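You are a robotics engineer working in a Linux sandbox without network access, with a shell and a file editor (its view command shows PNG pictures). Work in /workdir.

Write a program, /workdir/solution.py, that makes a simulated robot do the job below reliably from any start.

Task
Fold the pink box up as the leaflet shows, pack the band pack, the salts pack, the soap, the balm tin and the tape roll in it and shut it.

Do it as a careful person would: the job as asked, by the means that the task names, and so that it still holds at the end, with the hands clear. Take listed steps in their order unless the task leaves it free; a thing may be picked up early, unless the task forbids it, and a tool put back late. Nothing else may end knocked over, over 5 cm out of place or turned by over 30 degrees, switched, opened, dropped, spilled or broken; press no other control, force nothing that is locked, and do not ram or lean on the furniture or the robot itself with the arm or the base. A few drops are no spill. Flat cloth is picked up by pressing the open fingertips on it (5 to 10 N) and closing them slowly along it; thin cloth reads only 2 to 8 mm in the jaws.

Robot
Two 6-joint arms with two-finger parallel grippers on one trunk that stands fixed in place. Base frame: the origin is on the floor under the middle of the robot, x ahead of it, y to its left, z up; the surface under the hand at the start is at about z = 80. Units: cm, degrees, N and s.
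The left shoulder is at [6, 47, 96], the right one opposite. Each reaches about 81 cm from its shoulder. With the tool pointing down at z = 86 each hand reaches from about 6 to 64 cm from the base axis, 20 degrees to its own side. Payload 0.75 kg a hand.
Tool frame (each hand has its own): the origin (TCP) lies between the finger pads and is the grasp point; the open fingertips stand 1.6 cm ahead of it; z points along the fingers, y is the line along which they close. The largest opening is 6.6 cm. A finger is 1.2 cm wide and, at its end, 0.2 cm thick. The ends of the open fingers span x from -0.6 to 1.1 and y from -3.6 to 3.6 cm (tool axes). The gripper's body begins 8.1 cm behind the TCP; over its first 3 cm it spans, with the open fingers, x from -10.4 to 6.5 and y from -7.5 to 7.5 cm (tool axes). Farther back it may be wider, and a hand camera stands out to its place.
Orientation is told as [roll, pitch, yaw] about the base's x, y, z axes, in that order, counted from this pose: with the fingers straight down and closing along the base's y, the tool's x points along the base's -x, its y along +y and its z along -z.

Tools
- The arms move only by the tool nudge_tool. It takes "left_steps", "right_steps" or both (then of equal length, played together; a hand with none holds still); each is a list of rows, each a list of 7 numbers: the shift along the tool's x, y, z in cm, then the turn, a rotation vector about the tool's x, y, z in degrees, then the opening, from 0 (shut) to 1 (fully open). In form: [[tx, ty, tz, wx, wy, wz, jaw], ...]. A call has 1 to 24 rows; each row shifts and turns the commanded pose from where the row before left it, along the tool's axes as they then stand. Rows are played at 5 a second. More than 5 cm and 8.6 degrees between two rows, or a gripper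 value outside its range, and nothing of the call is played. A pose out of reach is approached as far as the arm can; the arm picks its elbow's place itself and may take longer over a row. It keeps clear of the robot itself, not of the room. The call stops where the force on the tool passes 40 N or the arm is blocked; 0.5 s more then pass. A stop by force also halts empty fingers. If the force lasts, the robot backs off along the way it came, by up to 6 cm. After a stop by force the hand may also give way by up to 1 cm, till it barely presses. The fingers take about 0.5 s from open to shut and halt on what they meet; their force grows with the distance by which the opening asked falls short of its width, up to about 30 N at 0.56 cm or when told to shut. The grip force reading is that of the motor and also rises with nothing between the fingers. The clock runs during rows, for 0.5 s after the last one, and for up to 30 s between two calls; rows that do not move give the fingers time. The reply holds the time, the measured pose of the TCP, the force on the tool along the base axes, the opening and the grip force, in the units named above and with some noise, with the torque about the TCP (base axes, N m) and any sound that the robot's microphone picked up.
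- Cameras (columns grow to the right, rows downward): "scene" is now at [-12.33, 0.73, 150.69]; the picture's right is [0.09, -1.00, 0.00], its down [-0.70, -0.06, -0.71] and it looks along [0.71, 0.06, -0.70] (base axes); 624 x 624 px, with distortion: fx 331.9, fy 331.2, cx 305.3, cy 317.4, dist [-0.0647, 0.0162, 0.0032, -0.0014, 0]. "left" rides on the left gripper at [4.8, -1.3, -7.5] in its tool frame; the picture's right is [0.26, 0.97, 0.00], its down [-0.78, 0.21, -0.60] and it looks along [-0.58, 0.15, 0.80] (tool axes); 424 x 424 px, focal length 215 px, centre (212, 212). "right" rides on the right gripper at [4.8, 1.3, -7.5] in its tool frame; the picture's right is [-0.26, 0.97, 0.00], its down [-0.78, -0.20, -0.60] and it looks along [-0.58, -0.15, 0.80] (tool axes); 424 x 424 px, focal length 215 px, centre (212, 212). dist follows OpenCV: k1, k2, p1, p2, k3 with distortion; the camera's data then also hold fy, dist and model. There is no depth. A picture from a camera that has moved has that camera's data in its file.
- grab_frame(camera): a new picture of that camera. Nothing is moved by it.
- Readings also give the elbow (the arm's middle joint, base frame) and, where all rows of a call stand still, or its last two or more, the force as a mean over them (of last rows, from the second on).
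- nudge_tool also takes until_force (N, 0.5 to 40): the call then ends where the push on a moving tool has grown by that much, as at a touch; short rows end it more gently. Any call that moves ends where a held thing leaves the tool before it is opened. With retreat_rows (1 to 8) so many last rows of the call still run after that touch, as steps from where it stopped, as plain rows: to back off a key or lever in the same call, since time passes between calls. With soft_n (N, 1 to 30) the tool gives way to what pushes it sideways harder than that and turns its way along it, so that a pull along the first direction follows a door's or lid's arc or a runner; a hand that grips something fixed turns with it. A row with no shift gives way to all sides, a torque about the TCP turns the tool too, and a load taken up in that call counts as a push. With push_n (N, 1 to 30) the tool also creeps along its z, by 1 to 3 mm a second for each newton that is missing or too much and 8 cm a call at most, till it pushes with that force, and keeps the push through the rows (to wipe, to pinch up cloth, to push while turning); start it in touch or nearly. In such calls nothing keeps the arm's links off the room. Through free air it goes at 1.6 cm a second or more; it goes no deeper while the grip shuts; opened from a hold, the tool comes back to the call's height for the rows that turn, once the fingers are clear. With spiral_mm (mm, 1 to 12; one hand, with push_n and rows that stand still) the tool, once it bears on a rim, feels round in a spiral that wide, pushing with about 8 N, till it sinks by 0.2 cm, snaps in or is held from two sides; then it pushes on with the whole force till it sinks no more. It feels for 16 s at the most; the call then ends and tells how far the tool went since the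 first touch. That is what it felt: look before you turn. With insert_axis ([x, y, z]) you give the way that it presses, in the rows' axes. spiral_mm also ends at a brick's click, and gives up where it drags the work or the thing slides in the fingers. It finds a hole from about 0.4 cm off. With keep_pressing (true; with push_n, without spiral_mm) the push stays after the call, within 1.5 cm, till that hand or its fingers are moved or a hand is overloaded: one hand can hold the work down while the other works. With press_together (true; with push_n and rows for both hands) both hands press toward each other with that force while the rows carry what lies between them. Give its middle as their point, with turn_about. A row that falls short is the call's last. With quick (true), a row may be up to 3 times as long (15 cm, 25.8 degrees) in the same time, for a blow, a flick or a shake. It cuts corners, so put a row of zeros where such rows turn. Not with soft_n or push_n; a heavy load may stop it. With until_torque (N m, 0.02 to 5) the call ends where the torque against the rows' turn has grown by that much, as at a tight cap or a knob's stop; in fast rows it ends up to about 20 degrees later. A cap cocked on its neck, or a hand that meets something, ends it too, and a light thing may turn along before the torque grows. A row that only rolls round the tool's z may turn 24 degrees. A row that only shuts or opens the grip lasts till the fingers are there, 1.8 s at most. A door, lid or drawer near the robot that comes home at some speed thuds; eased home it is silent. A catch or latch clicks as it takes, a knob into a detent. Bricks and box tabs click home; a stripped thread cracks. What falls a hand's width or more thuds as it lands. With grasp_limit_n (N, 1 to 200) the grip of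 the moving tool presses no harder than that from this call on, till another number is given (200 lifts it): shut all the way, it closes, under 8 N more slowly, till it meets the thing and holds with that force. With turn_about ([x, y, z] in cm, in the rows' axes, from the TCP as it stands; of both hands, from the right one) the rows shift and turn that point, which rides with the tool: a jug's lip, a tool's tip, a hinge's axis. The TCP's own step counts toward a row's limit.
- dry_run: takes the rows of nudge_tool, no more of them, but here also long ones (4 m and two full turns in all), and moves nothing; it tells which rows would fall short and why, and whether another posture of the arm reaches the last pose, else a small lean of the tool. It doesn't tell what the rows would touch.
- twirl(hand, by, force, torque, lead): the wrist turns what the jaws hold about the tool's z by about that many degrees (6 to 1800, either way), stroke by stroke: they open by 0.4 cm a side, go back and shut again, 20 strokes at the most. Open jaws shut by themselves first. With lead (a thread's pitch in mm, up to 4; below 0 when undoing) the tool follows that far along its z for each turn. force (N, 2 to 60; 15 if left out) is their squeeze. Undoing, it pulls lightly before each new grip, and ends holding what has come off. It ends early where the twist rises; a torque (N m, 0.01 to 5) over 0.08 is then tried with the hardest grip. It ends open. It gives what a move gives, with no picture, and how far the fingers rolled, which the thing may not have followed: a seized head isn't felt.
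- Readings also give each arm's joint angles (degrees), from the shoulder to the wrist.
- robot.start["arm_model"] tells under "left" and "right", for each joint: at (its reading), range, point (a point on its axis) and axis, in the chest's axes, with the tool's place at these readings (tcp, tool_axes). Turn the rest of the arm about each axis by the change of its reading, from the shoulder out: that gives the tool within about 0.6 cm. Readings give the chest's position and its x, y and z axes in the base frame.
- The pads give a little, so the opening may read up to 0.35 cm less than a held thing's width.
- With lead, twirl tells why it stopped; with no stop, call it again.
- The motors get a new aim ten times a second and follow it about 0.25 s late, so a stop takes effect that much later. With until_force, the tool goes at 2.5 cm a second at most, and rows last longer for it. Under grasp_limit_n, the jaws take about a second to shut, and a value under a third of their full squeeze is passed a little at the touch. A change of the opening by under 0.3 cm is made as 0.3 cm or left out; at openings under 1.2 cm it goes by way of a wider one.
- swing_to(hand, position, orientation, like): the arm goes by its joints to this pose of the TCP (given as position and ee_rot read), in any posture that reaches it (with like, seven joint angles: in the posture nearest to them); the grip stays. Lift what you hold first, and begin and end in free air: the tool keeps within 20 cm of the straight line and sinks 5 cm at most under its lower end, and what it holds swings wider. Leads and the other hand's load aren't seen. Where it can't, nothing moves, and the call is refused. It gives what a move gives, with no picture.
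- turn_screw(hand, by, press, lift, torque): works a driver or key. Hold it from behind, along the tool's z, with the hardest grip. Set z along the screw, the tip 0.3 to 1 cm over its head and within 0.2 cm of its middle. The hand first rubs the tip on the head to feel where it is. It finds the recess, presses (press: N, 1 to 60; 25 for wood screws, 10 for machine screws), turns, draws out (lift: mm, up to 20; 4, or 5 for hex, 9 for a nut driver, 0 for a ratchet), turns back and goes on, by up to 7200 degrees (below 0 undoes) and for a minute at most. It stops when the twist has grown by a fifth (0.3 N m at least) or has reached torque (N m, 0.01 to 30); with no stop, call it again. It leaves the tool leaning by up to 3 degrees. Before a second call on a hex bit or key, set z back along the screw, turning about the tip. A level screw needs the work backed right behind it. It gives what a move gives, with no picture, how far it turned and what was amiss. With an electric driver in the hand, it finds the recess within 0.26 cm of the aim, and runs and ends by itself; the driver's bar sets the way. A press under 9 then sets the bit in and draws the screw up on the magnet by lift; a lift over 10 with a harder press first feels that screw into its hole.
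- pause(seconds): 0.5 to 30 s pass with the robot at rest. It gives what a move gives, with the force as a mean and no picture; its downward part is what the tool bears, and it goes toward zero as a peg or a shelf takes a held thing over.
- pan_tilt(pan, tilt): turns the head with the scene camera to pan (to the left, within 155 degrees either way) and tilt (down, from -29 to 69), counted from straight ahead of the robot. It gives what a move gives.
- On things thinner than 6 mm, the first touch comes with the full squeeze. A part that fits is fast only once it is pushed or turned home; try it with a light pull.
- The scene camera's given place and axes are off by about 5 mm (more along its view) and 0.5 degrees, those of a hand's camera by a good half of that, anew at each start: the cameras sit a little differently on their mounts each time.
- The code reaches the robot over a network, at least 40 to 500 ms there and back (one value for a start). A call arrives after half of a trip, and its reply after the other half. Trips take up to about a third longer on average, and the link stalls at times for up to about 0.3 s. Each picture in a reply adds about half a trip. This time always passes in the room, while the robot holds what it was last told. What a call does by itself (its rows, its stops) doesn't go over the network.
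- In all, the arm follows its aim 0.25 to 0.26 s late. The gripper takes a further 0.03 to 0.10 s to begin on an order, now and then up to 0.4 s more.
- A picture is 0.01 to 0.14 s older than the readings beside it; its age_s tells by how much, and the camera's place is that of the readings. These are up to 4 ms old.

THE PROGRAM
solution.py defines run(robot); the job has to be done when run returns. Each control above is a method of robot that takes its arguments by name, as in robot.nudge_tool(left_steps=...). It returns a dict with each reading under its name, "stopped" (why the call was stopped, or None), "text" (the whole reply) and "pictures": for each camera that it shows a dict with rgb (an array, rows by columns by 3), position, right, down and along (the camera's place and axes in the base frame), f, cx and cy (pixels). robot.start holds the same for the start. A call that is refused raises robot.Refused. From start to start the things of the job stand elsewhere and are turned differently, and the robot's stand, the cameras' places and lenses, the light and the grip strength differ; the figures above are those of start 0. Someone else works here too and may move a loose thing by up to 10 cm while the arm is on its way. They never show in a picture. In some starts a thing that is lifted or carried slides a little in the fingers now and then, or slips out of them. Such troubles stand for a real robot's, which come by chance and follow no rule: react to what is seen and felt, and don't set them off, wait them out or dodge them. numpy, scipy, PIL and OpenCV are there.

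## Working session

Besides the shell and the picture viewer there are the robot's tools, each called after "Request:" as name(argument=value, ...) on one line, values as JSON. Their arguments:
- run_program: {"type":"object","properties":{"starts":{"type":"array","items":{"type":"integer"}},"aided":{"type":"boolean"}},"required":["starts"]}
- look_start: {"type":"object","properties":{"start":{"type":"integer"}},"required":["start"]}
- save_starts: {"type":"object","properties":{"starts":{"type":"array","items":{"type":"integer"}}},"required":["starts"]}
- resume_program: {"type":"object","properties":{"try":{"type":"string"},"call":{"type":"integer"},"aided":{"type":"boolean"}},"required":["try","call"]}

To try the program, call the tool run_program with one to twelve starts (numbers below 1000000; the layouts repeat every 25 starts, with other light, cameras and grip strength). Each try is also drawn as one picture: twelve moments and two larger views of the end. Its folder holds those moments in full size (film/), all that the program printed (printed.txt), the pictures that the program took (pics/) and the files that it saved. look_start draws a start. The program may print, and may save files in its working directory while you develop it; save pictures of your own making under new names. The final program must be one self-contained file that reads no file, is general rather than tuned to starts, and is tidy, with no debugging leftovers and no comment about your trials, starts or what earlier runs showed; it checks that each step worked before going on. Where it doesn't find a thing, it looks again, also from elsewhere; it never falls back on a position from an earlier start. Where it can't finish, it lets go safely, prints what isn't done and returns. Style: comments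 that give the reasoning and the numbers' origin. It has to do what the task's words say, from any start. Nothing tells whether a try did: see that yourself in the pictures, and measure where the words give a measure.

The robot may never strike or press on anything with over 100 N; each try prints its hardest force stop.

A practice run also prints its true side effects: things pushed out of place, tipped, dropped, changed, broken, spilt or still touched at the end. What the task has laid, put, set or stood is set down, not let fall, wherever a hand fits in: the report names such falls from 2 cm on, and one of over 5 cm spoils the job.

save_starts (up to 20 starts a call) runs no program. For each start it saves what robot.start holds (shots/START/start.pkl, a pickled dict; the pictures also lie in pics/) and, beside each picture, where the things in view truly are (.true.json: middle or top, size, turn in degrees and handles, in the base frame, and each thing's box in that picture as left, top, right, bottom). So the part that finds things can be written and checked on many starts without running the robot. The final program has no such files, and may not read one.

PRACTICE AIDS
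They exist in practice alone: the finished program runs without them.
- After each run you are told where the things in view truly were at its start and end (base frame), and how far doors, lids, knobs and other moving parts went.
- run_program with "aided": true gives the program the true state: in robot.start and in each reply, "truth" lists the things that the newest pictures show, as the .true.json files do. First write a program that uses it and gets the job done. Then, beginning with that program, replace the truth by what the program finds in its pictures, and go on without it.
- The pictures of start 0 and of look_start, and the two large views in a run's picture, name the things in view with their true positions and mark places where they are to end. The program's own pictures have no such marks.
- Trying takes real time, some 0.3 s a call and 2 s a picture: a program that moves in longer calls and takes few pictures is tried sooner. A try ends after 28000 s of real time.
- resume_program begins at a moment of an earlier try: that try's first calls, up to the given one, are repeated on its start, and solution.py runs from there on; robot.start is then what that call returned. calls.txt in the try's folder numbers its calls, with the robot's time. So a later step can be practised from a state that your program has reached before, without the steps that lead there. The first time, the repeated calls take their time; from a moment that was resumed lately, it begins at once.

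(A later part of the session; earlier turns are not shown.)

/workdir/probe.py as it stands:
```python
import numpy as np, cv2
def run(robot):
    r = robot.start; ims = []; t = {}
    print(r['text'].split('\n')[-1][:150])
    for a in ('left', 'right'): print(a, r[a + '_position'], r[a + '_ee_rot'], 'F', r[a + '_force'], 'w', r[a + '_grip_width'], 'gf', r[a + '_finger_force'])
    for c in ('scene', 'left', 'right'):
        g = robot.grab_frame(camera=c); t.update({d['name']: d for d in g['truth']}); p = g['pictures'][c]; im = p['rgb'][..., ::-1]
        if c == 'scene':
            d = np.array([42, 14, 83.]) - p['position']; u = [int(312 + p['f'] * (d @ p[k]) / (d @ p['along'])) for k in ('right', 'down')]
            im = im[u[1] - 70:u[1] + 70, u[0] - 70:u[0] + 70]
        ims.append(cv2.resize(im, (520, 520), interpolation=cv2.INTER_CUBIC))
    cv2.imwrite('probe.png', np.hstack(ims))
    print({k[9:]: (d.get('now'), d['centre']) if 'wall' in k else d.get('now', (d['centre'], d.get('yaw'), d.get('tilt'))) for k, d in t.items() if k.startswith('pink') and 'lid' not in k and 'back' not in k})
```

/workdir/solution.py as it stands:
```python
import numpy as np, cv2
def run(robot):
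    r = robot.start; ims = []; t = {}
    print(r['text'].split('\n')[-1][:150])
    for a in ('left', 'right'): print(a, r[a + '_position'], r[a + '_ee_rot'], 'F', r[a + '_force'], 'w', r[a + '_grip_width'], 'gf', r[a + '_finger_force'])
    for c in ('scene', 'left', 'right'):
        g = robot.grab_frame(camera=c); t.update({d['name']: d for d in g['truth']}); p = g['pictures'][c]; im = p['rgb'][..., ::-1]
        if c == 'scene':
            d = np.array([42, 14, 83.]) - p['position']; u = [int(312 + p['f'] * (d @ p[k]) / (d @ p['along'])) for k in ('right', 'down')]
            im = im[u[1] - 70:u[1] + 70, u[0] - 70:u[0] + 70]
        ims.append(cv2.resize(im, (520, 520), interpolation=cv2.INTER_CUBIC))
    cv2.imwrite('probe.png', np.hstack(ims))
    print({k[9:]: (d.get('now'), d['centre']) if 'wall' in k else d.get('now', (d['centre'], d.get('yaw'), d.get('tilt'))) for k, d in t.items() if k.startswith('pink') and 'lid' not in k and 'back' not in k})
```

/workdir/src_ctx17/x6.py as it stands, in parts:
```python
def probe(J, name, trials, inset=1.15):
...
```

Request:
resume_program(try="118_start534", call=392, aided=true)

```text
start 534: the program crashed; ended at 714 s after 3 calls; force stops 0; side effects: kit box is still touched; kit box front is still touched; kit box roll is still touched; kit box inner is still touched; picture: runs/121_start534/film.png
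truly, at the start (base frame, cm): pink box middle [45.3, 28.3, 80.1], turned 7.0 degrees; band pack middle [29.6, 2.0, 81.5], turned 2.0 degrees; pink box inside top [45.3, 28.5, 80.3], turned 7.0 degrees; salts pack middle [29.3, -5.4, 81.6], turned -5.0 degrees; soap middle [29.3, -12.7, 81.3], turned 1.0 degrees; balm tin middle [39.4, -1.7, 81.3], turned -1.0 degrees; tape roll middle [39.2, -10.2, 81.6], turned -1.0 degrees; dark goods tray middle [34.1, -5.6, 80.5], turned -1.0 degrees; clear key middle [53.1, -8.5, 85.9], slid to -0.0 (shut 0.0, open 0.2); start key middle [53.1, -4.5, 85.9], slid to -0.0 (shut 0.0, open 0.2); add key middle [53.1, -0.5, 85.9], slid to -0.0 (shut 0.0, open 0.2); pink box back wall middle [44.1, 38.8, 80.1], turned to -0.0 degrees (shut 90.0, open 0.0); hold timer middle [52.5, -4.5, 82.9], turned -90.0 degrees; strap ring middle [49.7, -14.5, 80.2], turned 0.0 degrees; pink box left back ear middle [30.6, 37.2, 80.1], turned to 0.0 degrees (shut 90.0, open 0.0); pink box left side middle [31.8, 26.7, 80.1], turned to 0.0 degrees (shut 90.0, open 0.0)
truly, at the end (base frame, cm): pink box middle [39.2, 21.4, 80.2], turned 2.0 degrees; band pack middle [29.6, 2.0, 81.5], turned 2.0 degrees; pink box inside top [39.2, 21.5, 80.4], turned 2.0 degrees; salts pack middle [29.3, -5.4, 81.6], turned -5.0 degrees; soap middle [29.3, -12.7, 81.3], turned 1.0 degrees; tape roll middle [39.2, -10.2, 81.6], turned -1.0 degrees; pink box right side middle [50.3, 21.7, 82.7], turned to 91.1 degrees (shut 90.0, open 0.0); pink box front wall middle [39.5, 13.2, 82.8], turned to 89.4 degrees (shut 90.0, open 0.0); pink box inner wall middle [39.4, 14.6, 83.7], turned to 126.1 degrees (shut 90.0, open 0.0); pink box wall top middle [39.5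, 13.4, 85.6], turned to 26.7 degrees (shut 90.0, open 0.0); pink box left side middle [28.1, 21.1, 82.7], turned to 90.3 degrees (shut 90.0, open 0.0); pink box right back ear middle [47.5, 30.3, 82.5], turned to 71.4 degrees (shut 90.0, open 0.0); dark goods tray middle [34.1, -5.6, 80.5], turned -1.0 degrees; pink box back wall middle [38.9, 32.0, 80.1], turned to 0.7 degrees (shut 90.0, open 0.0); hold timer middle [52.5, -4.5, 82.9], turned -90.0 degrees; pink box left back ear middle [30.5, 29.7, 82.6], turned to 73.6 degrees (shut 90.0, open 0.0)
truly, parts that move: clear key slides from 0 (shut) to 2 (open) mm: -0 at the start, -0 to -0 on the way, -0 at the end; start key slides from 0 (shut) to 2 (open) mm: -0 at the start, -0 to -0 on the way, -0 at the end; add key slides from 0 (shut) to 2 (open) mm: -0 at the start, -0 to -0 on the way, -0 at the end; pink box back wall turns from 90 (shut) to 0 (open) degrees: -0 at the start, -0 to 0.7 on the way, 0.7 at the end; pink box left back ear turns from 90 (shut) to 0 (open) degrees: 0 at the start, 0 to 73.6 on the way, 73.6 at the end; pink box left side turns from 90 (shut) to 0 (open) degrees: 0 at the start, 0 to 90.4 on the way, 90.3 at the end; pink box wall top turns from 90 (shut) to 0 (open) degrees: 98.8 at the start, 26.7 to 99.2 on the way, 26.7 at the end; pink box front wall turns from 90 (shut) to 0 (open) degrees: 90.5 at the start, 87.7 to 90.5 on the way, 89.4 at the end
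head pan, tilt: [9.6, 60.6]
left [47.68, 14.99, 82.45] [-14.1, 1.8, 3.7] F [-8.6, 5.8, 3.1] w 3.3 gf 26.5
right [30.51, 9.2, 91.27] [-42.4, 1.5, -177.4] F [6.3, 12.2, -3.3] w 3.95 gf 0.1
Traceback (most recent call last):
  File "solution.py", line 13, in run
    print({k[9:]: (d.get('now'), d['centre']) if 'wall' in k else d.get('now', (d['centre'], d.get('yaw'), d.get('tilt'))) for k, d in t.items() if k.startswith('pink') and 'lid' not in k and 'back' not in k})
                                                                                ~^^^^^^^^^^
KeyError: 'centre'
```

```bash
cd /workdir && python3 - <<'E'
import cv2,numpy as np
cv2.imwrite('m.png',cv2.resize(np.vstack([cv2.imread('runs/%d_start534/probe.png'%r) for r in (120,121)]),None,fx=.9,fy=.9))
E
sed -i '$d' probe.py; cp probe.py solution.py
grep -h -A9 "half over" runs/110_*/printed.txt | cut -c1-170
for s in 501 504 512 515 517 519 520; do echo == $s; grep -A12 "half over" runs/109_start$s/printed.txt | grep "240\|squeezed\|upright\|SOUND" | sed 's/frontE[-+]=[0-9]*//g; s/side[-+]=[0-9]*//g' | cut -c1-130; done
```

```text
   half over err [ 0.4 -0.1  0.4] w2.9/2.8 gf 2.3 F [ 2 -3 13] [40.1, 23.5] frontE-=90 top=98 front=90 inner=6
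== saved raised call 371 t 638.3
   straddled err [-0.1 -0.  -0. ] w5.9/5.9 gf 0.1 F [ 2 -1  6] [40.1, 23.6] frontE-=90 top=98 front=90 inner=9
   STOP 379 stopped in row 9 (right hand): the held thing left the tool; the commanded pose is now the measured one
   240 err [-0.1 -0.2  0.4] w3.0/3.1 gf 3.8 F [ 6 -5  8] [40.4, 23.4] frontE-=90 inner=56 front=90 top=99
   presqueezed err [-0.1 -0.2  0.4] w2.6/3.1 gf 18.9 F [ 3 -4 12] [40.3, 23.5] frontE-=90 inner=62 front=89 top=97
   tilted err [-0.2  0.2  0.2] w3.4/3.9 gf 16.6 F [12 -7  3] [40.0, 23.4] inner=61 front=90 top=96 frontE-=90
   squeezed 14 err [ 0.  -0.   0.5] w2.0/2.0 gf 17.9 F [-8  4  6] [40.1, 22.8] inner=102 front=91 top=70 frontE-=92
   squeezed 14 err [ 0.  -0.   0.5] w2.0/2.0 gf 17.9 F [-8  4  6] [40.1, 22.8] inner=102 front=91 top=70 frontE-=92
   squeezed 14 err [ 0.  -0.   0.5] w2.0/2.0 gf 17.9 F [-8  4  6] [40.1, 22.8] inner=102 front=91 top=70 frontE-=92
== 501
   240 err [-0.2 -0.3  0. ] w3.0/3.1 gf 3.6 F [ 4 -3 10] [39.9, 22.7]   top=99 inner=57 front=90
   squeezed 14 err [ 0.2 -0.2  0.6] w1.9/2.0 gf 18.2 F [-4  3  6] [40.1, 22.0]  inner=103 front=91 top=70 
   squeezed 14 err [ 0.2 -0.2  0.6] w1.9/2.0 gf 18.2 F [-4  3  6] [40.1, 22.0]  inner=103 front=91 top=70 
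   squeezed 14 err [ 0.2 -0.2  0.6] w1.9/2.0 gf 18.2 F [-4  3  6] [40.1, 22.0]  inner=103 front=91 top=70 
   squeezed 14 err [ 0.2 -0.2  0.6] w1.9/2.0 gf 18.2 F [-4  3  6] [40.1, 22.0]  inner=103 front=91 top=70 
   upright err [-0.1 -0.   0.1] w0.8/1.0 gf 33.2 F [-12  10   1] [39.8, 22.8] front=90 inner=105  top=75 
   SOUND 412 heard: click, click
== 504
   240 err [-0.1 -0.2 -0.1] w3.0/3.1 gf 2.3 F [ 1 -2  8] [40.5, 23.6] inner=59 front=89 top=98 backE+=73
   SOUND 454 heard: click, click
   squeezed 14 err [0.  0.1 0.1] w1.5/2.0 gf 11.2 F [-8  8  4] [40.4, 23.4] inner=101 front=90 backE+=73
   squeezed 14 err [0.  0.1 0.1] w1.5/2.0 gf 11.2 F [-8  8  4] [40.4, 23.4] inner=101 front=90 backE+=73
   squeezed 14 err [0.  0.1 0.1] w1.5/2.0 gf 11.2 F [-8  8  4] [40.4, 23.4] inner=101 front=90 backE+=73
   squeezed 14 err [0.  0.1 0.1] w1.5/2.0 gf 11.2 F [-8  8  4] [40.4, 23.4] inner=101 front=90 backE+=73
   upright err [-0.1  0.  -0.1] w0.8/1.0 gf 21.8 F [-12   9   1] [40.1, 23.4] front=90 inner=101 backE+=73
== 512
   240 err [ 0.1  0.5 -0.2] w3.2/3.1 gf 2.3 F [ 4 -1 21] [39.9, 22.4]  inner=56 front=90 top=99
   squeezed 14 err [ 0.1  0.  -0.1] w1.4/2.0 gf 20.8 F [-9  7  8] [40.0, 21.8] front=90 inner=110  top=70
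   squeezed 14 err [ 0.1  0.  -0.1] w1.4/2.0 gf 20.8 F [-9  7  8] [40.0, 21.8] front=90 inner=110  top=70
   squeezed 14 err [ 0.1  0.  -0.1] w1.4/2.0 gf 20.8 F [-9  7  8] [40.0, 21.8] front=90 inner=110  top=70
   squeezed 14 err [ 0.1  0.  -0.1] w1.4/2.0 gf 20.8 F [-9  7  8] [40.0, 21.8] front=90 inner=110  top=70
   upright err [-0.  -0.1 -0.3] w0.8/1.0 gf 33.0 F [-10   9   6] [39.9, 21.9] front=90 inner=104  top=76
   SOUND 384 heard: click, click
== 515
   240 err [ 0.1 -0.  -0. ] w3.0/3.1 gf 2.2 F [-6  4  7] [39.6, 26.7]   front=90 top=98 inner=58  backE+=73
   squeezed 14 err [ 0.2 -0.4  0.4] w1.5/2.0 gf 14.0 F [-3  0  6] [39.7, 26.2]  inner=106 front=90 top=74   backE+=73
   squeezed 14 err [ 0.2 -0.4  0.4] w1.5/2.0 gf 14.0 F [-3  0  6] [39.7, 26.2]  inner=106 front=90 top=74   backE+=73
   squeezed 14 err [ 0.2 -0.4  0.4] w1.5/2.0 gf 14.0 F [-3  0  6] [39.7, 26.2]  inner=106 front=90 top=74   backE+=73
   squeezed 14 err [ 0.2 -0.4  0.4] w1.5/2.0 gf 14.0 F [-3  0  6] [39.7, 26.2]  inner=106 front=90 top=74   backE+=73
   SOUND 403 heard: click, click
   upright err [ 0.2 -0.4  0.2] w0.8/1.0 gf 30.9 F [-10   5   3] [39.6, 26.4]  inner=100 front=90 top=80   backE+=73
== 517
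   240 err [ 0.  -0.1  0.4] w3.1/3.1 gf 2.7 F [0 0 7] [40.0, 22.2]  inner=55 front=90 top=99
   squeezed 14 err [0.5 0.5 0.9] w2.9/2.0 gf 32.6 F [-11  12  11] [39.9, 21.1]  inner=66 front=91 top=92 back=3
   squeezed 14 err [ 0.2 -0.2  0.6] w1.3/2.0 gf 13.9 F [-3  2  5] [39.7, 21.4]  front=90 inner=102 back=2
   squeezed 14 err [ 0.2 -0.2  0.6] w1.3/2.0 gf 13.9 F [-3  2  5] [39.7, 21.4]  front=90 inner=102 back=2
   squeezed 14 err [ 0.2 -0.2  0.6] w1.3/2.0 gf 13.9 F [-3  2  5] [39.7, 21.4]  front=90 inner=102 back=2
   upright err [-0.1 -0.1  0. ] w0.8/1.0 gf 32.9 F [-14  11  -1] [39.4, 21.9]  front=90 inner=102
   SOUND 409 heard: click, click
== 519
   240 err [-0.2  0.   0.3] w3.1/3.1 gf 3.2 F [ 2 -2  9] [39.8, 22.6]   inner=56 front=90 top=99
   squeezed 14 err [ 0.1 -0.   0.5] w1.3/2.0 gf 33.3 F [-5  2 11] [40.0, 22.4] front=90 inner=105  
   squeezed 14 err [ 0.1 -0.   0.5] w1.3/2.0 gf 33.3 F [-5  2 11] [40.0, 22.4] front=90 inner=105  
   squeezed 14 err [ 0.1 -0.   0.5] w1.3/2.0 gf 33.3 F [-5  2 11] [40.0, 22.4] front=90 inner=105  
   squeezed 14 err [ 0.1 -0.   0.5] w1.3/2.0 gf 33.3 F [-5  2 11] [40.0, 22.4] front=90 inner=105  
   upright err [ 0.1 -0.  -0.2] w0.8/1.0 gf 32.6 F [-12   9   0] [40.0, 22.7] front=90 inner=102  top=78 
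   SOUND 397 heard: click, click
== 520
   240 err [-0.2 -0.1  0. ] w3.2/3.1 gf 6.7 F [-4  2  8] [39.5, 26.2]  inner=55 front=90 top=98
   squeezed 14 err [0.3 0.1 0.5] w2.2/2.0 gf 20.0 F [-7  2  8] [39.8, 25.7] inner=96 front=91 top=73 
   SOUND 372 heard: click, click
   squeezed 14 err [ 0.2 -0.2  0.2] w1.4/2.0 gf 6.7 F [0 0 4] [39.8, 26.0] front=90 inner=100 
   squeezed 14 err [ 0.2 -0.2  0.2] w1.4/2.0 gf 6.7 F [0 0 4] [39.8, 26.0] front=90 inner=100 
   squeezed 14 err [ 0.2 -0.2  0.2] w1.4/2.0 gf 6.7 F [0 0 4] [39.8, 26.0] front=90 inner=100 
   upright err [-0.2  0.  -0.1] w0.8/1.0 gf 31.0 F [-10   6   2] [39.3, 26.5] front=90 inner=100 
```

View /workdir/m.png

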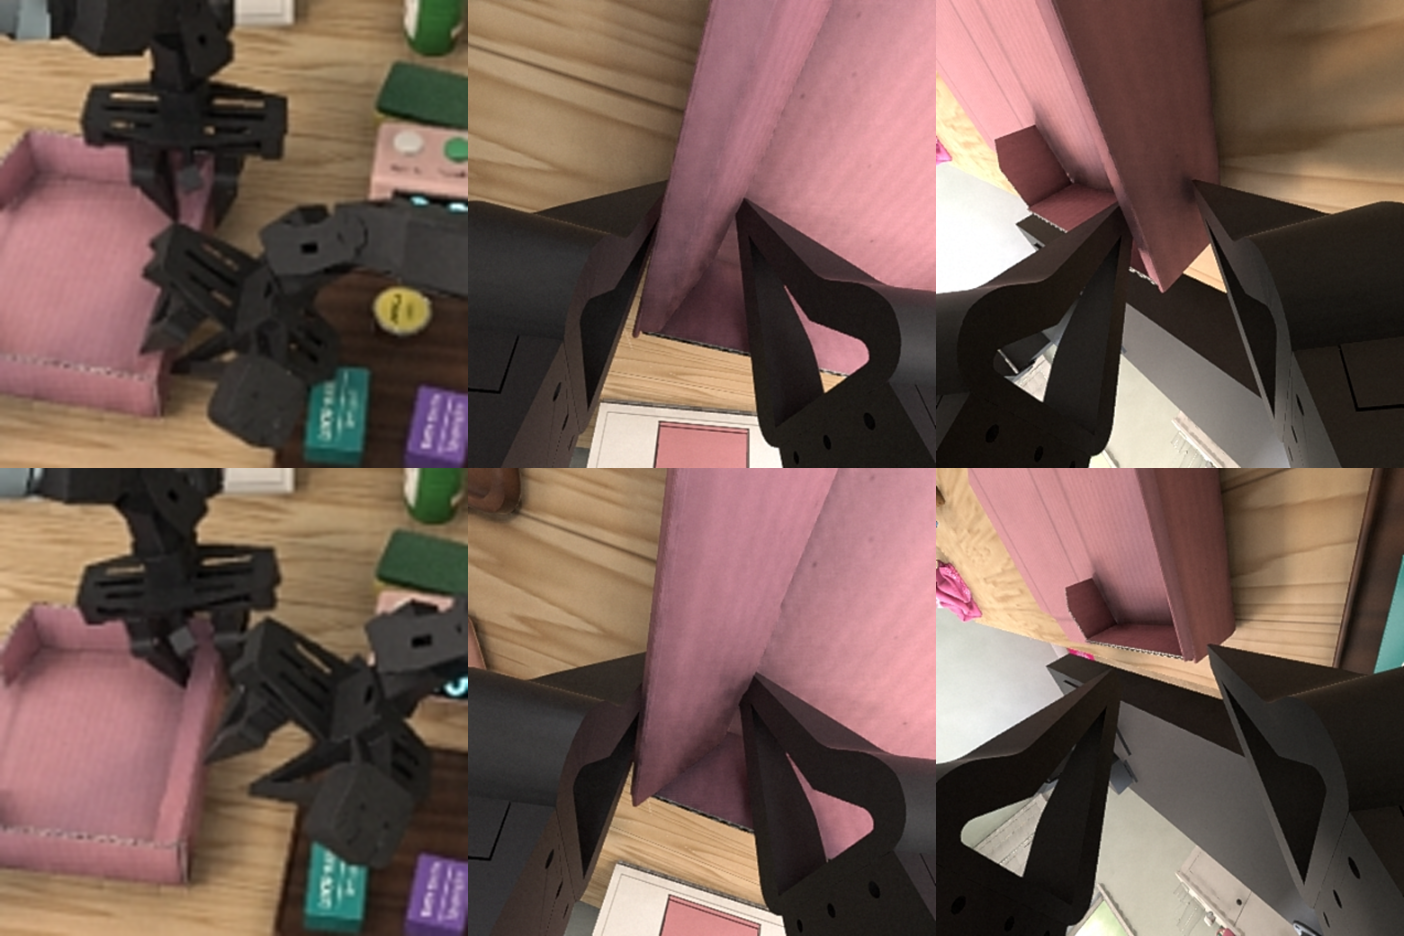

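```bash
cd /workdir && ls && grep -n "def " src/50_job.py && sed -n '/def roll_inner/,/def [a-z_]*(self/p' src/50_job.py | head -220
```

```text
__pycache__
calls.py
dev.py
e.py
ed.py
ends.py
f.py
final.py
final_v1.py
final_v2.py
fl.py
flat.sh
geo.py
idn.py
last.sh
lastn.sh
lay.py
lint.py
lk.py
lr.py
m.png
m1.png
mk.sh
mont.py
pics
pk.sh
plot.py
probe.py
rect.py
rect2.py
runs
sec.sh
seq.py
shots
solution.py
src
src_ctx10
src_ctx11
src_ctx12
src_ctx13
src_ctx14
src_ctx15
src_ctx16
src_ctx17
src_ctx7
src_ctx9
start0
t1.py
t2.py
t513.py
t513b.py
t_bare.py
t_d2.py
t_delta.py
t_exp.py
t_exp2.py
t_exp3.py
t_force.py
t_g2.py
t_look.py
t_m.py
t_mount.py
t_mount2.py
t_mount3.py
t_r.py
t_reach.py
t_reach2.py
t_rep.py
t_sim.py
t_tape.py
t_w.py
tl.sh
v
zerr.py
17:    def __init__(self, robot):
27:    def view(self, arm=None):
41:    def look(self, arm, hinges=None):
64:    def note_box(self, box):
72:    def find_box(self):
81:    def across(self, name, side=1, lean=0.0, beyond=0.0):
90:    def grasp_for(self, name, tilts):
92:        def merit(grasp):
98:    def at_stake(self, name):
112:    def check_still_at(self, station):
116:    def stroke(self, section, length, start, end, inset, hold, knack):
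204:    def fold(self, name, least, end, hold=3.0):
241:    def fold_ear(self, name, least):
246:        def path():
280:    def raise_front(self):
288:        def vee(wall, gap, up, off, press=0.0):
328:    def pin_floor(self, x, y):
341:    def likeliest_front(self, guesses):
347:    def roll_inner(self):
351:        def cage(touch, tilt, slack=0.0, press=0.0, squeeze=0.0):
355:        def on_face(inner, reach):
406:    def roll_front(self):
416:    def at_front(self, x, side=1):
419:    def click_tabs(self):
433:            def on_top(z, press=0.0):
450:    def drag(self, x, y, yaw):
463:    def place(self, x, y, yaw):
468:        def holding(box, side):
487:    def straighten(self, name):
    def roll_inner(self):
        """Swing the inner wall down between the jaws, with the outer finger at the wall's top."""
        left, right = self.left, self.right

        def cage(touch, tilt, slack=0.0, press=0.0, squeeze=0.0):
            gap = (vec(CARD / 2, WALL + CARD / 2) - touch) @ heading(tilt) + slack
            return self.at_front(8.0).pose(*touch, tilt, gap, press, squeeze)

        def on_face(inner, reach):
            return front_profile(90, inner, reach)[2]

        pin, left.clicks, right.clicks = left.goal, 0, 0
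        left.move(*ramp(pin, pin.but(0.8 * Z, press=0), 2), pin.but(8.5 * Z, press=0))
        wide = cage(on_face(200, 3.1), 4, 2.2)
        left.move(wide.but(3.5 * Z))
        left.settle(0.15)
        straddles = left.move(wide, speed=6, grasp_limit_n=200)
        self.trace("straddled")
        # The fingertip passes the edge upright: on a tilted finger the edge would stick.
        foot, tilt = vec(-2.7, 0.45), 3
        if straddles:
            left.move(*ramp(wide, cage(on_face(204, 3.1), 4, 0.5), 3), cage(on_face(216, 3.2), 4, 0.3),
                      cage(on_face(230, 3.4), 4), cage(on_face(244, 3.6), 4), cage(foot, tilt, press=3), speed=2, rest=2)
        self.trace("240")
        if left.pose().tip[2] > TABLE + 2.1:
            raise Trouble("the inner wall would not come down")
        # Squeezed till its tabs bear on the floor, the wall cannot spring back while the hand tilts.
        left.move(cage(foot, tilt, press=3, squeeze=0.8), rest=3)
        self.trace("presqueezed")
        right.move(right.goal.but(self.box.R @ -Y * 0.5, press=0, gap=4.0))
        right.move(right.goal.but(-8 * right.goal.R[:, 2]))
        # From 247 degrees on the tabs scrape over the floor and have to lift the wall's top.
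        # That takes a push at the very edge, slanting upward, and some seconds.
        for slant in (14, -4, 20, -10, 14):
            # A tight grip would tilt the box along, and a rising fingertip would take the edge up with it.
            left.move(cage(foot, tilt, press=3), cage(foot, slant, press=3), speed=3)
            self.trace("tilted")
            tilt, pose = slant, cage(vec(-0.8, 0.5), slant, squeeze=0.7)
            left.move(pose.but(gap=max(pose.gap, 0.9)), rest=4)
            for _ in range(4 if slant > 0 else 1):
                self.trace("squeezed %d" % tilt)
                if left.width > left.goal.gap + 0.1:
                    left.wait(2.5)
            if left.width < left.goal.gap + 0.1:
                break
            foot[0] = (4.3 * sin(tilt) - left.width - 0.3) / cos(tilt)
        left.move(cage(vec(-0.8, 0.9), 0, squeeze=0.9), speed=3, rest=8)
        self.trace("upright")
        left.move(left.goal.but(gap=3.5, squeeze=0), rest=2)
        left.move(left.goal.but(7 * Z))
        left.grip(OPEN)
        right.travel(PARKED, 100)
        # Without a click the wall may stand on its tabs, or have sprung back.
        sprung = [dict(front=a, top=85, inner=15) for a in range(10, 75, 4)]
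        angles = LOCKED if left.clicks + right.clicks else self.likeliest_front([LOCKED] + sprung)
        self.box.angle.update(angles)
        if angles is not LOCKED:
            raise Trouble("the front wall has sprung back")

    def roll_front(self):
```

```bash
cd /workdir; cat probe.py; cat mk.sh
```

```text
plain arc (l=10) + right stop breaks BACK crease w/o tipping (run 051 'raised' 657: rest b24 l10; flap unbent to 84 as tilt lagged 15).
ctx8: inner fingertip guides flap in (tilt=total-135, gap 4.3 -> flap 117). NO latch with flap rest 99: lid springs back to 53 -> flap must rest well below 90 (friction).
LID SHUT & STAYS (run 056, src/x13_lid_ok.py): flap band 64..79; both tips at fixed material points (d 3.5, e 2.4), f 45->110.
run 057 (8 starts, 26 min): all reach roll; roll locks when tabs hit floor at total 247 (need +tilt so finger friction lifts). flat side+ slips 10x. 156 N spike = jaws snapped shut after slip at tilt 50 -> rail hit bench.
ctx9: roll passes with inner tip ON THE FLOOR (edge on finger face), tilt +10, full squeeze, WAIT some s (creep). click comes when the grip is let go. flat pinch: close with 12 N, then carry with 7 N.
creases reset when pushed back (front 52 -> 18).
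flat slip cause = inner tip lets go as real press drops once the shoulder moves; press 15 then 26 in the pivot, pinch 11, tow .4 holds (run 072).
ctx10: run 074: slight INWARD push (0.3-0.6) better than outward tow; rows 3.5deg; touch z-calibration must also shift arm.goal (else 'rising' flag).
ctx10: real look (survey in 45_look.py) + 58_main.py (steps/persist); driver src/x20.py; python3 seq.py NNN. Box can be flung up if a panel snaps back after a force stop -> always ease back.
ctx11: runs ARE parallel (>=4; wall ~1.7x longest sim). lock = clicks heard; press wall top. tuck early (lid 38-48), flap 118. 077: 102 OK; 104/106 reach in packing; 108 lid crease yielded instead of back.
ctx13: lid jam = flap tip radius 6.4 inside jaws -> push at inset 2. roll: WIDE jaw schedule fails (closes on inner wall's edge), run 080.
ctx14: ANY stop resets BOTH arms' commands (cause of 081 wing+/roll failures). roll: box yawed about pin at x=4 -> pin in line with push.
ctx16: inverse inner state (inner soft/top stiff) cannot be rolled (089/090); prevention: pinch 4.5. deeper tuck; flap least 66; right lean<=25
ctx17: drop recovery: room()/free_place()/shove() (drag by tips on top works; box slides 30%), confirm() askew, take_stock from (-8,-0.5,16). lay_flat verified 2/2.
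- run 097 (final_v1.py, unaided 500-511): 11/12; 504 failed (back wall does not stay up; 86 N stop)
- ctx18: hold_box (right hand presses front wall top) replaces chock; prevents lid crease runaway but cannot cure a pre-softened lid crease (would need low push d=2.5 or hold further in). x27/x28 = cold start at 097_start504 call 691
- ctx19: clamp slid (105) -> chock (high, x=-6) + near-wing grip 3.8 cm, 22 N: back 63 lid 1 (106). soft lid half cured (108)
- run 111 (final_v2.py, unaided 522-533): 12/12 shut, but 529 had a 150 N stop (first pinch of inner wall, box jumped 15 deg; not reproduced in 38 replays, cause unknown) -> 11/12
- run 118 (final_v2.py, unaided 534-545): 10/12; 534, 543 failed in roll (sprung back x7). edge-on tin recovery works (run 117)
import numpy as np, cv2
def run(robot):
    r = robot.start; ims = []; t = {}
    print(r['text'].split('\n')[-1][:150])
    for a in ('left', 'right'): print(a, r[a + '_position'], r[a + '_ee_rot'], 'F', r[a + '_force'], 'w', r[a + '_grip_width'], 'gf', r[a + '_finger_force'])
    for c in ('scene', 'left', 'right'):
        g = robot.grab_frame(camera=c); t.update({d['name']: d for d in g['truth']}); p = g['pictures'][c]; im = p['rgb'][..., ::-1]
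        if c == 'scene':
            d = np.array([42, 14, 83.]) - p['position']; u = [int(312 + p['f'] * (d @ p[k]) / (d @ p['along'])) for k in ('right', 'down')]
            im = im[u[1] - 70:u[1] + 70, u[0] - 70:u[0] + 70]
        ims.append(cv2.resize(im, (520, 520), interpolation=cv2.INTER_CUBIC))
    cv2.imwrite('probe.png', np.hstack(ims))
cd /workdir; cat src/[0-5]*.py src/dbg.py src/dev_job.py src/$1.py > solution.py; echo "TO = '${2:-shut}'" >> solution.py; python3 -m py_compile solution.py
```

```bash
cd /workdir && cp final_v2.py solution.py && sed -n 1,115p src/50_job.py
```

```text
# ---------------------------------------------------------------- the job

PRESS = 12.0        # N on the fingertip that holds the card down
CLEAR = TABLE + 9   # fingertips this high pass over every wall but the upright lid
GENTLE = 8.0        # N on the goods: their cartons are light
CARRY = 6.5         # cm that a carried thing is lifted: the walls are 5 cm high
# On a flat panel the outer fingertip has to hover below the card's face, whose height makes 2.6
# degrees across the jaws. The hand's tilt is known to a degree only, so several dips are tried;
# with the deeper ones, where that tip may stick on the bench, it is set some cm nearer the edge.
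DIPS = ((-2.7, 0.0), (-3.3, 0.2), (-2.9, 0.15), (-3.6, 0.2), (-2.2, 0.0))
PARKED = Pose([30, -35, 105], DOWN, OPEN)
# The creases as the rolled front wall holds them.
LOCKED = {"side-": 90, "side+": 90, "front ear-": 90, "front ear+": 90, "front": 90, "top": 85, "inner": 95}


class Job:
    def __init__(self, robot):
        self.robot = robot
        self.left, self.right = Arm(robot, "left"), Arm(robot, "right")
        self.left.other, self.right.other = self.right, self.left
        self.box, self.head, self.handover, self.locked = None, None, None, False
        self.goods = make_goods()
        self.stirred = False        # whether a good has been touched since the last look into the box

    # ------------------------------------------------------------ looking

    def view(self, arm=None):
        name = arm.name if arm else "scene"
        picture = self.robot.grab_frame(camera=name)["pictures"][name]
        if arm and len(arm.sights) < 8 and arm.width > OPEN - 0.08:
            arm.mount = find_mount(View(picture, arm))
        view = View(picture, arm)
        # How far the camera may be off, in degrees and cm; a first sight of the box narrows it.
        off = (1.5 if arm.sights else 4.0, 0.3) if arm else (0.05, 0.05) if self.head else (0.4, 0.5)
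        view.spread = np.repeat([math.radians(off[0]), off[1]], 3)
        if self.head and not arm:
            view.given = view.p, view.R = self.head
            view.pivot = view.p
        return view

    def look(self, arm, hinges=None):
        """Measure the box, and with it where the hand truly is. hinges is as for survey."""
        hinges = hinges or {}
        if arm.adrift:
            arm.find_command()
        for attempt in range(4):
            # One picture hardly tells a shift of the hand from a turn, so the shift must not build up.
            arm.offset = arm.stand + 0.6 * (arm.offset - arm.stand)
            scene, close = self.view(), self.view(arm)
            box = survey(scene, close, self.box, hinges)
            lenient = 0.06 * attempt
            good = scene.found > (0.68 - lenient) * scene.shown and close.found > max(14, (0.52 - lenient) * close.shown)
            self.looked(arm, scene, close, box, hinges, good)
            if good:
                self.note_box(box)
                self.head = scene.p, scene.R
                arm.sight(close.pivot, rot(close.correction()[0]) @ arm.pose().R)
            arm.goal = arm.pose().but(gap=arm.goal.gap)
            if good:
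                return
            arm.move(arm.goal.but(3 * Z), rest=3)       # more of the box shows from higher up
        raise Trouble("the box does not look as it should")

    def note_box(self, box):
        """Take in where the box is now. What lies in it has gone along."""
        for good in self.goods:
            if good.p is not None and self.from_walls(good.p) > 0:
                good.p = box.at(*(good.p - self.box.p) @ self.box.R)
                good.yaw += box.yaw - self.box.yaw
        self.box = box

    def find_box(self):
        for arm in (self.left, self.right):
            arm.mount = find_mount(View(self.robot.start["pictures"][arm.name], arm))
        self.right.travel(PARKED, 100)
        self.box = find_blank(self.view(), Box(45, 25, 0), range(-180, 180, 3))
        self.look(self.left)

    # ------------------------------------------------------------ folding

    def across(self, name, side=1, lean=0.0, beyond=0.0):
        """The section through the middle of a crease, or of a line so far beyond it."""
        panel = PANELS[name]
        R, t = self.box.frames()[panel.parent]
        middle = panel.pivot + beyond * panel.out
        if name.startswith("wing"):
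            middle[1] = 22.2        # the wing's edge is straight only from 18.3 to 26.1
        return Section(R @ middle + t, R @ panel.out, side, lean)

    def grasp_for(self, name, tilts):
        """Side and lean with which the arm gets through the tilts at its ease."""
        def merit(grasp):
            section = self.across(name, *grasp)
            ease = self.left.ease([section.pinning(1.5, t, 6.0, 0) for t in tilts])
            return min(ease, 8) - abs(grasp[1]) / 5 + ease / 100
        return max(((side, lean) for side in (1, -1) for lean in (0, 14, -14, 24, -24)), key=merit)

    def at_stake(self, name):
        """The creases that work on this one may bend, with the angles that they may be at."""
        angle, sides = self.box.angle, ("side-", "side+")
        hinges = {name: (-45, 112) if "ear" in name else (max(0.0, angle[name] - 35), 112)}
        if name in sides and angle[name] > 25 > angle["front ear" + name[-1]]:
            # A side that is bent right over presses its ears backward.
            hinges.update({ear + name[-1]: (-45, 0) for ear in ("front ear", "back ear")})
        elif "ear" in name and not self.locked:
            hinges = {"side" + name[-1]: (50, 100), **hinges}
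        elif name == "front":
            # The wall pushes on the ears, and they on the sides.
            hinges = {**dict.fromkeys(sides, (55, 100)), **hinges}
        return hinges

    def check_still_at(self, station):
        if np.linalg.norm(self.box.p - station.p) > 3.5 or abs(self.box.yaw - station.yaw) > 12:
            raise Trouble("the box has crept away")
```

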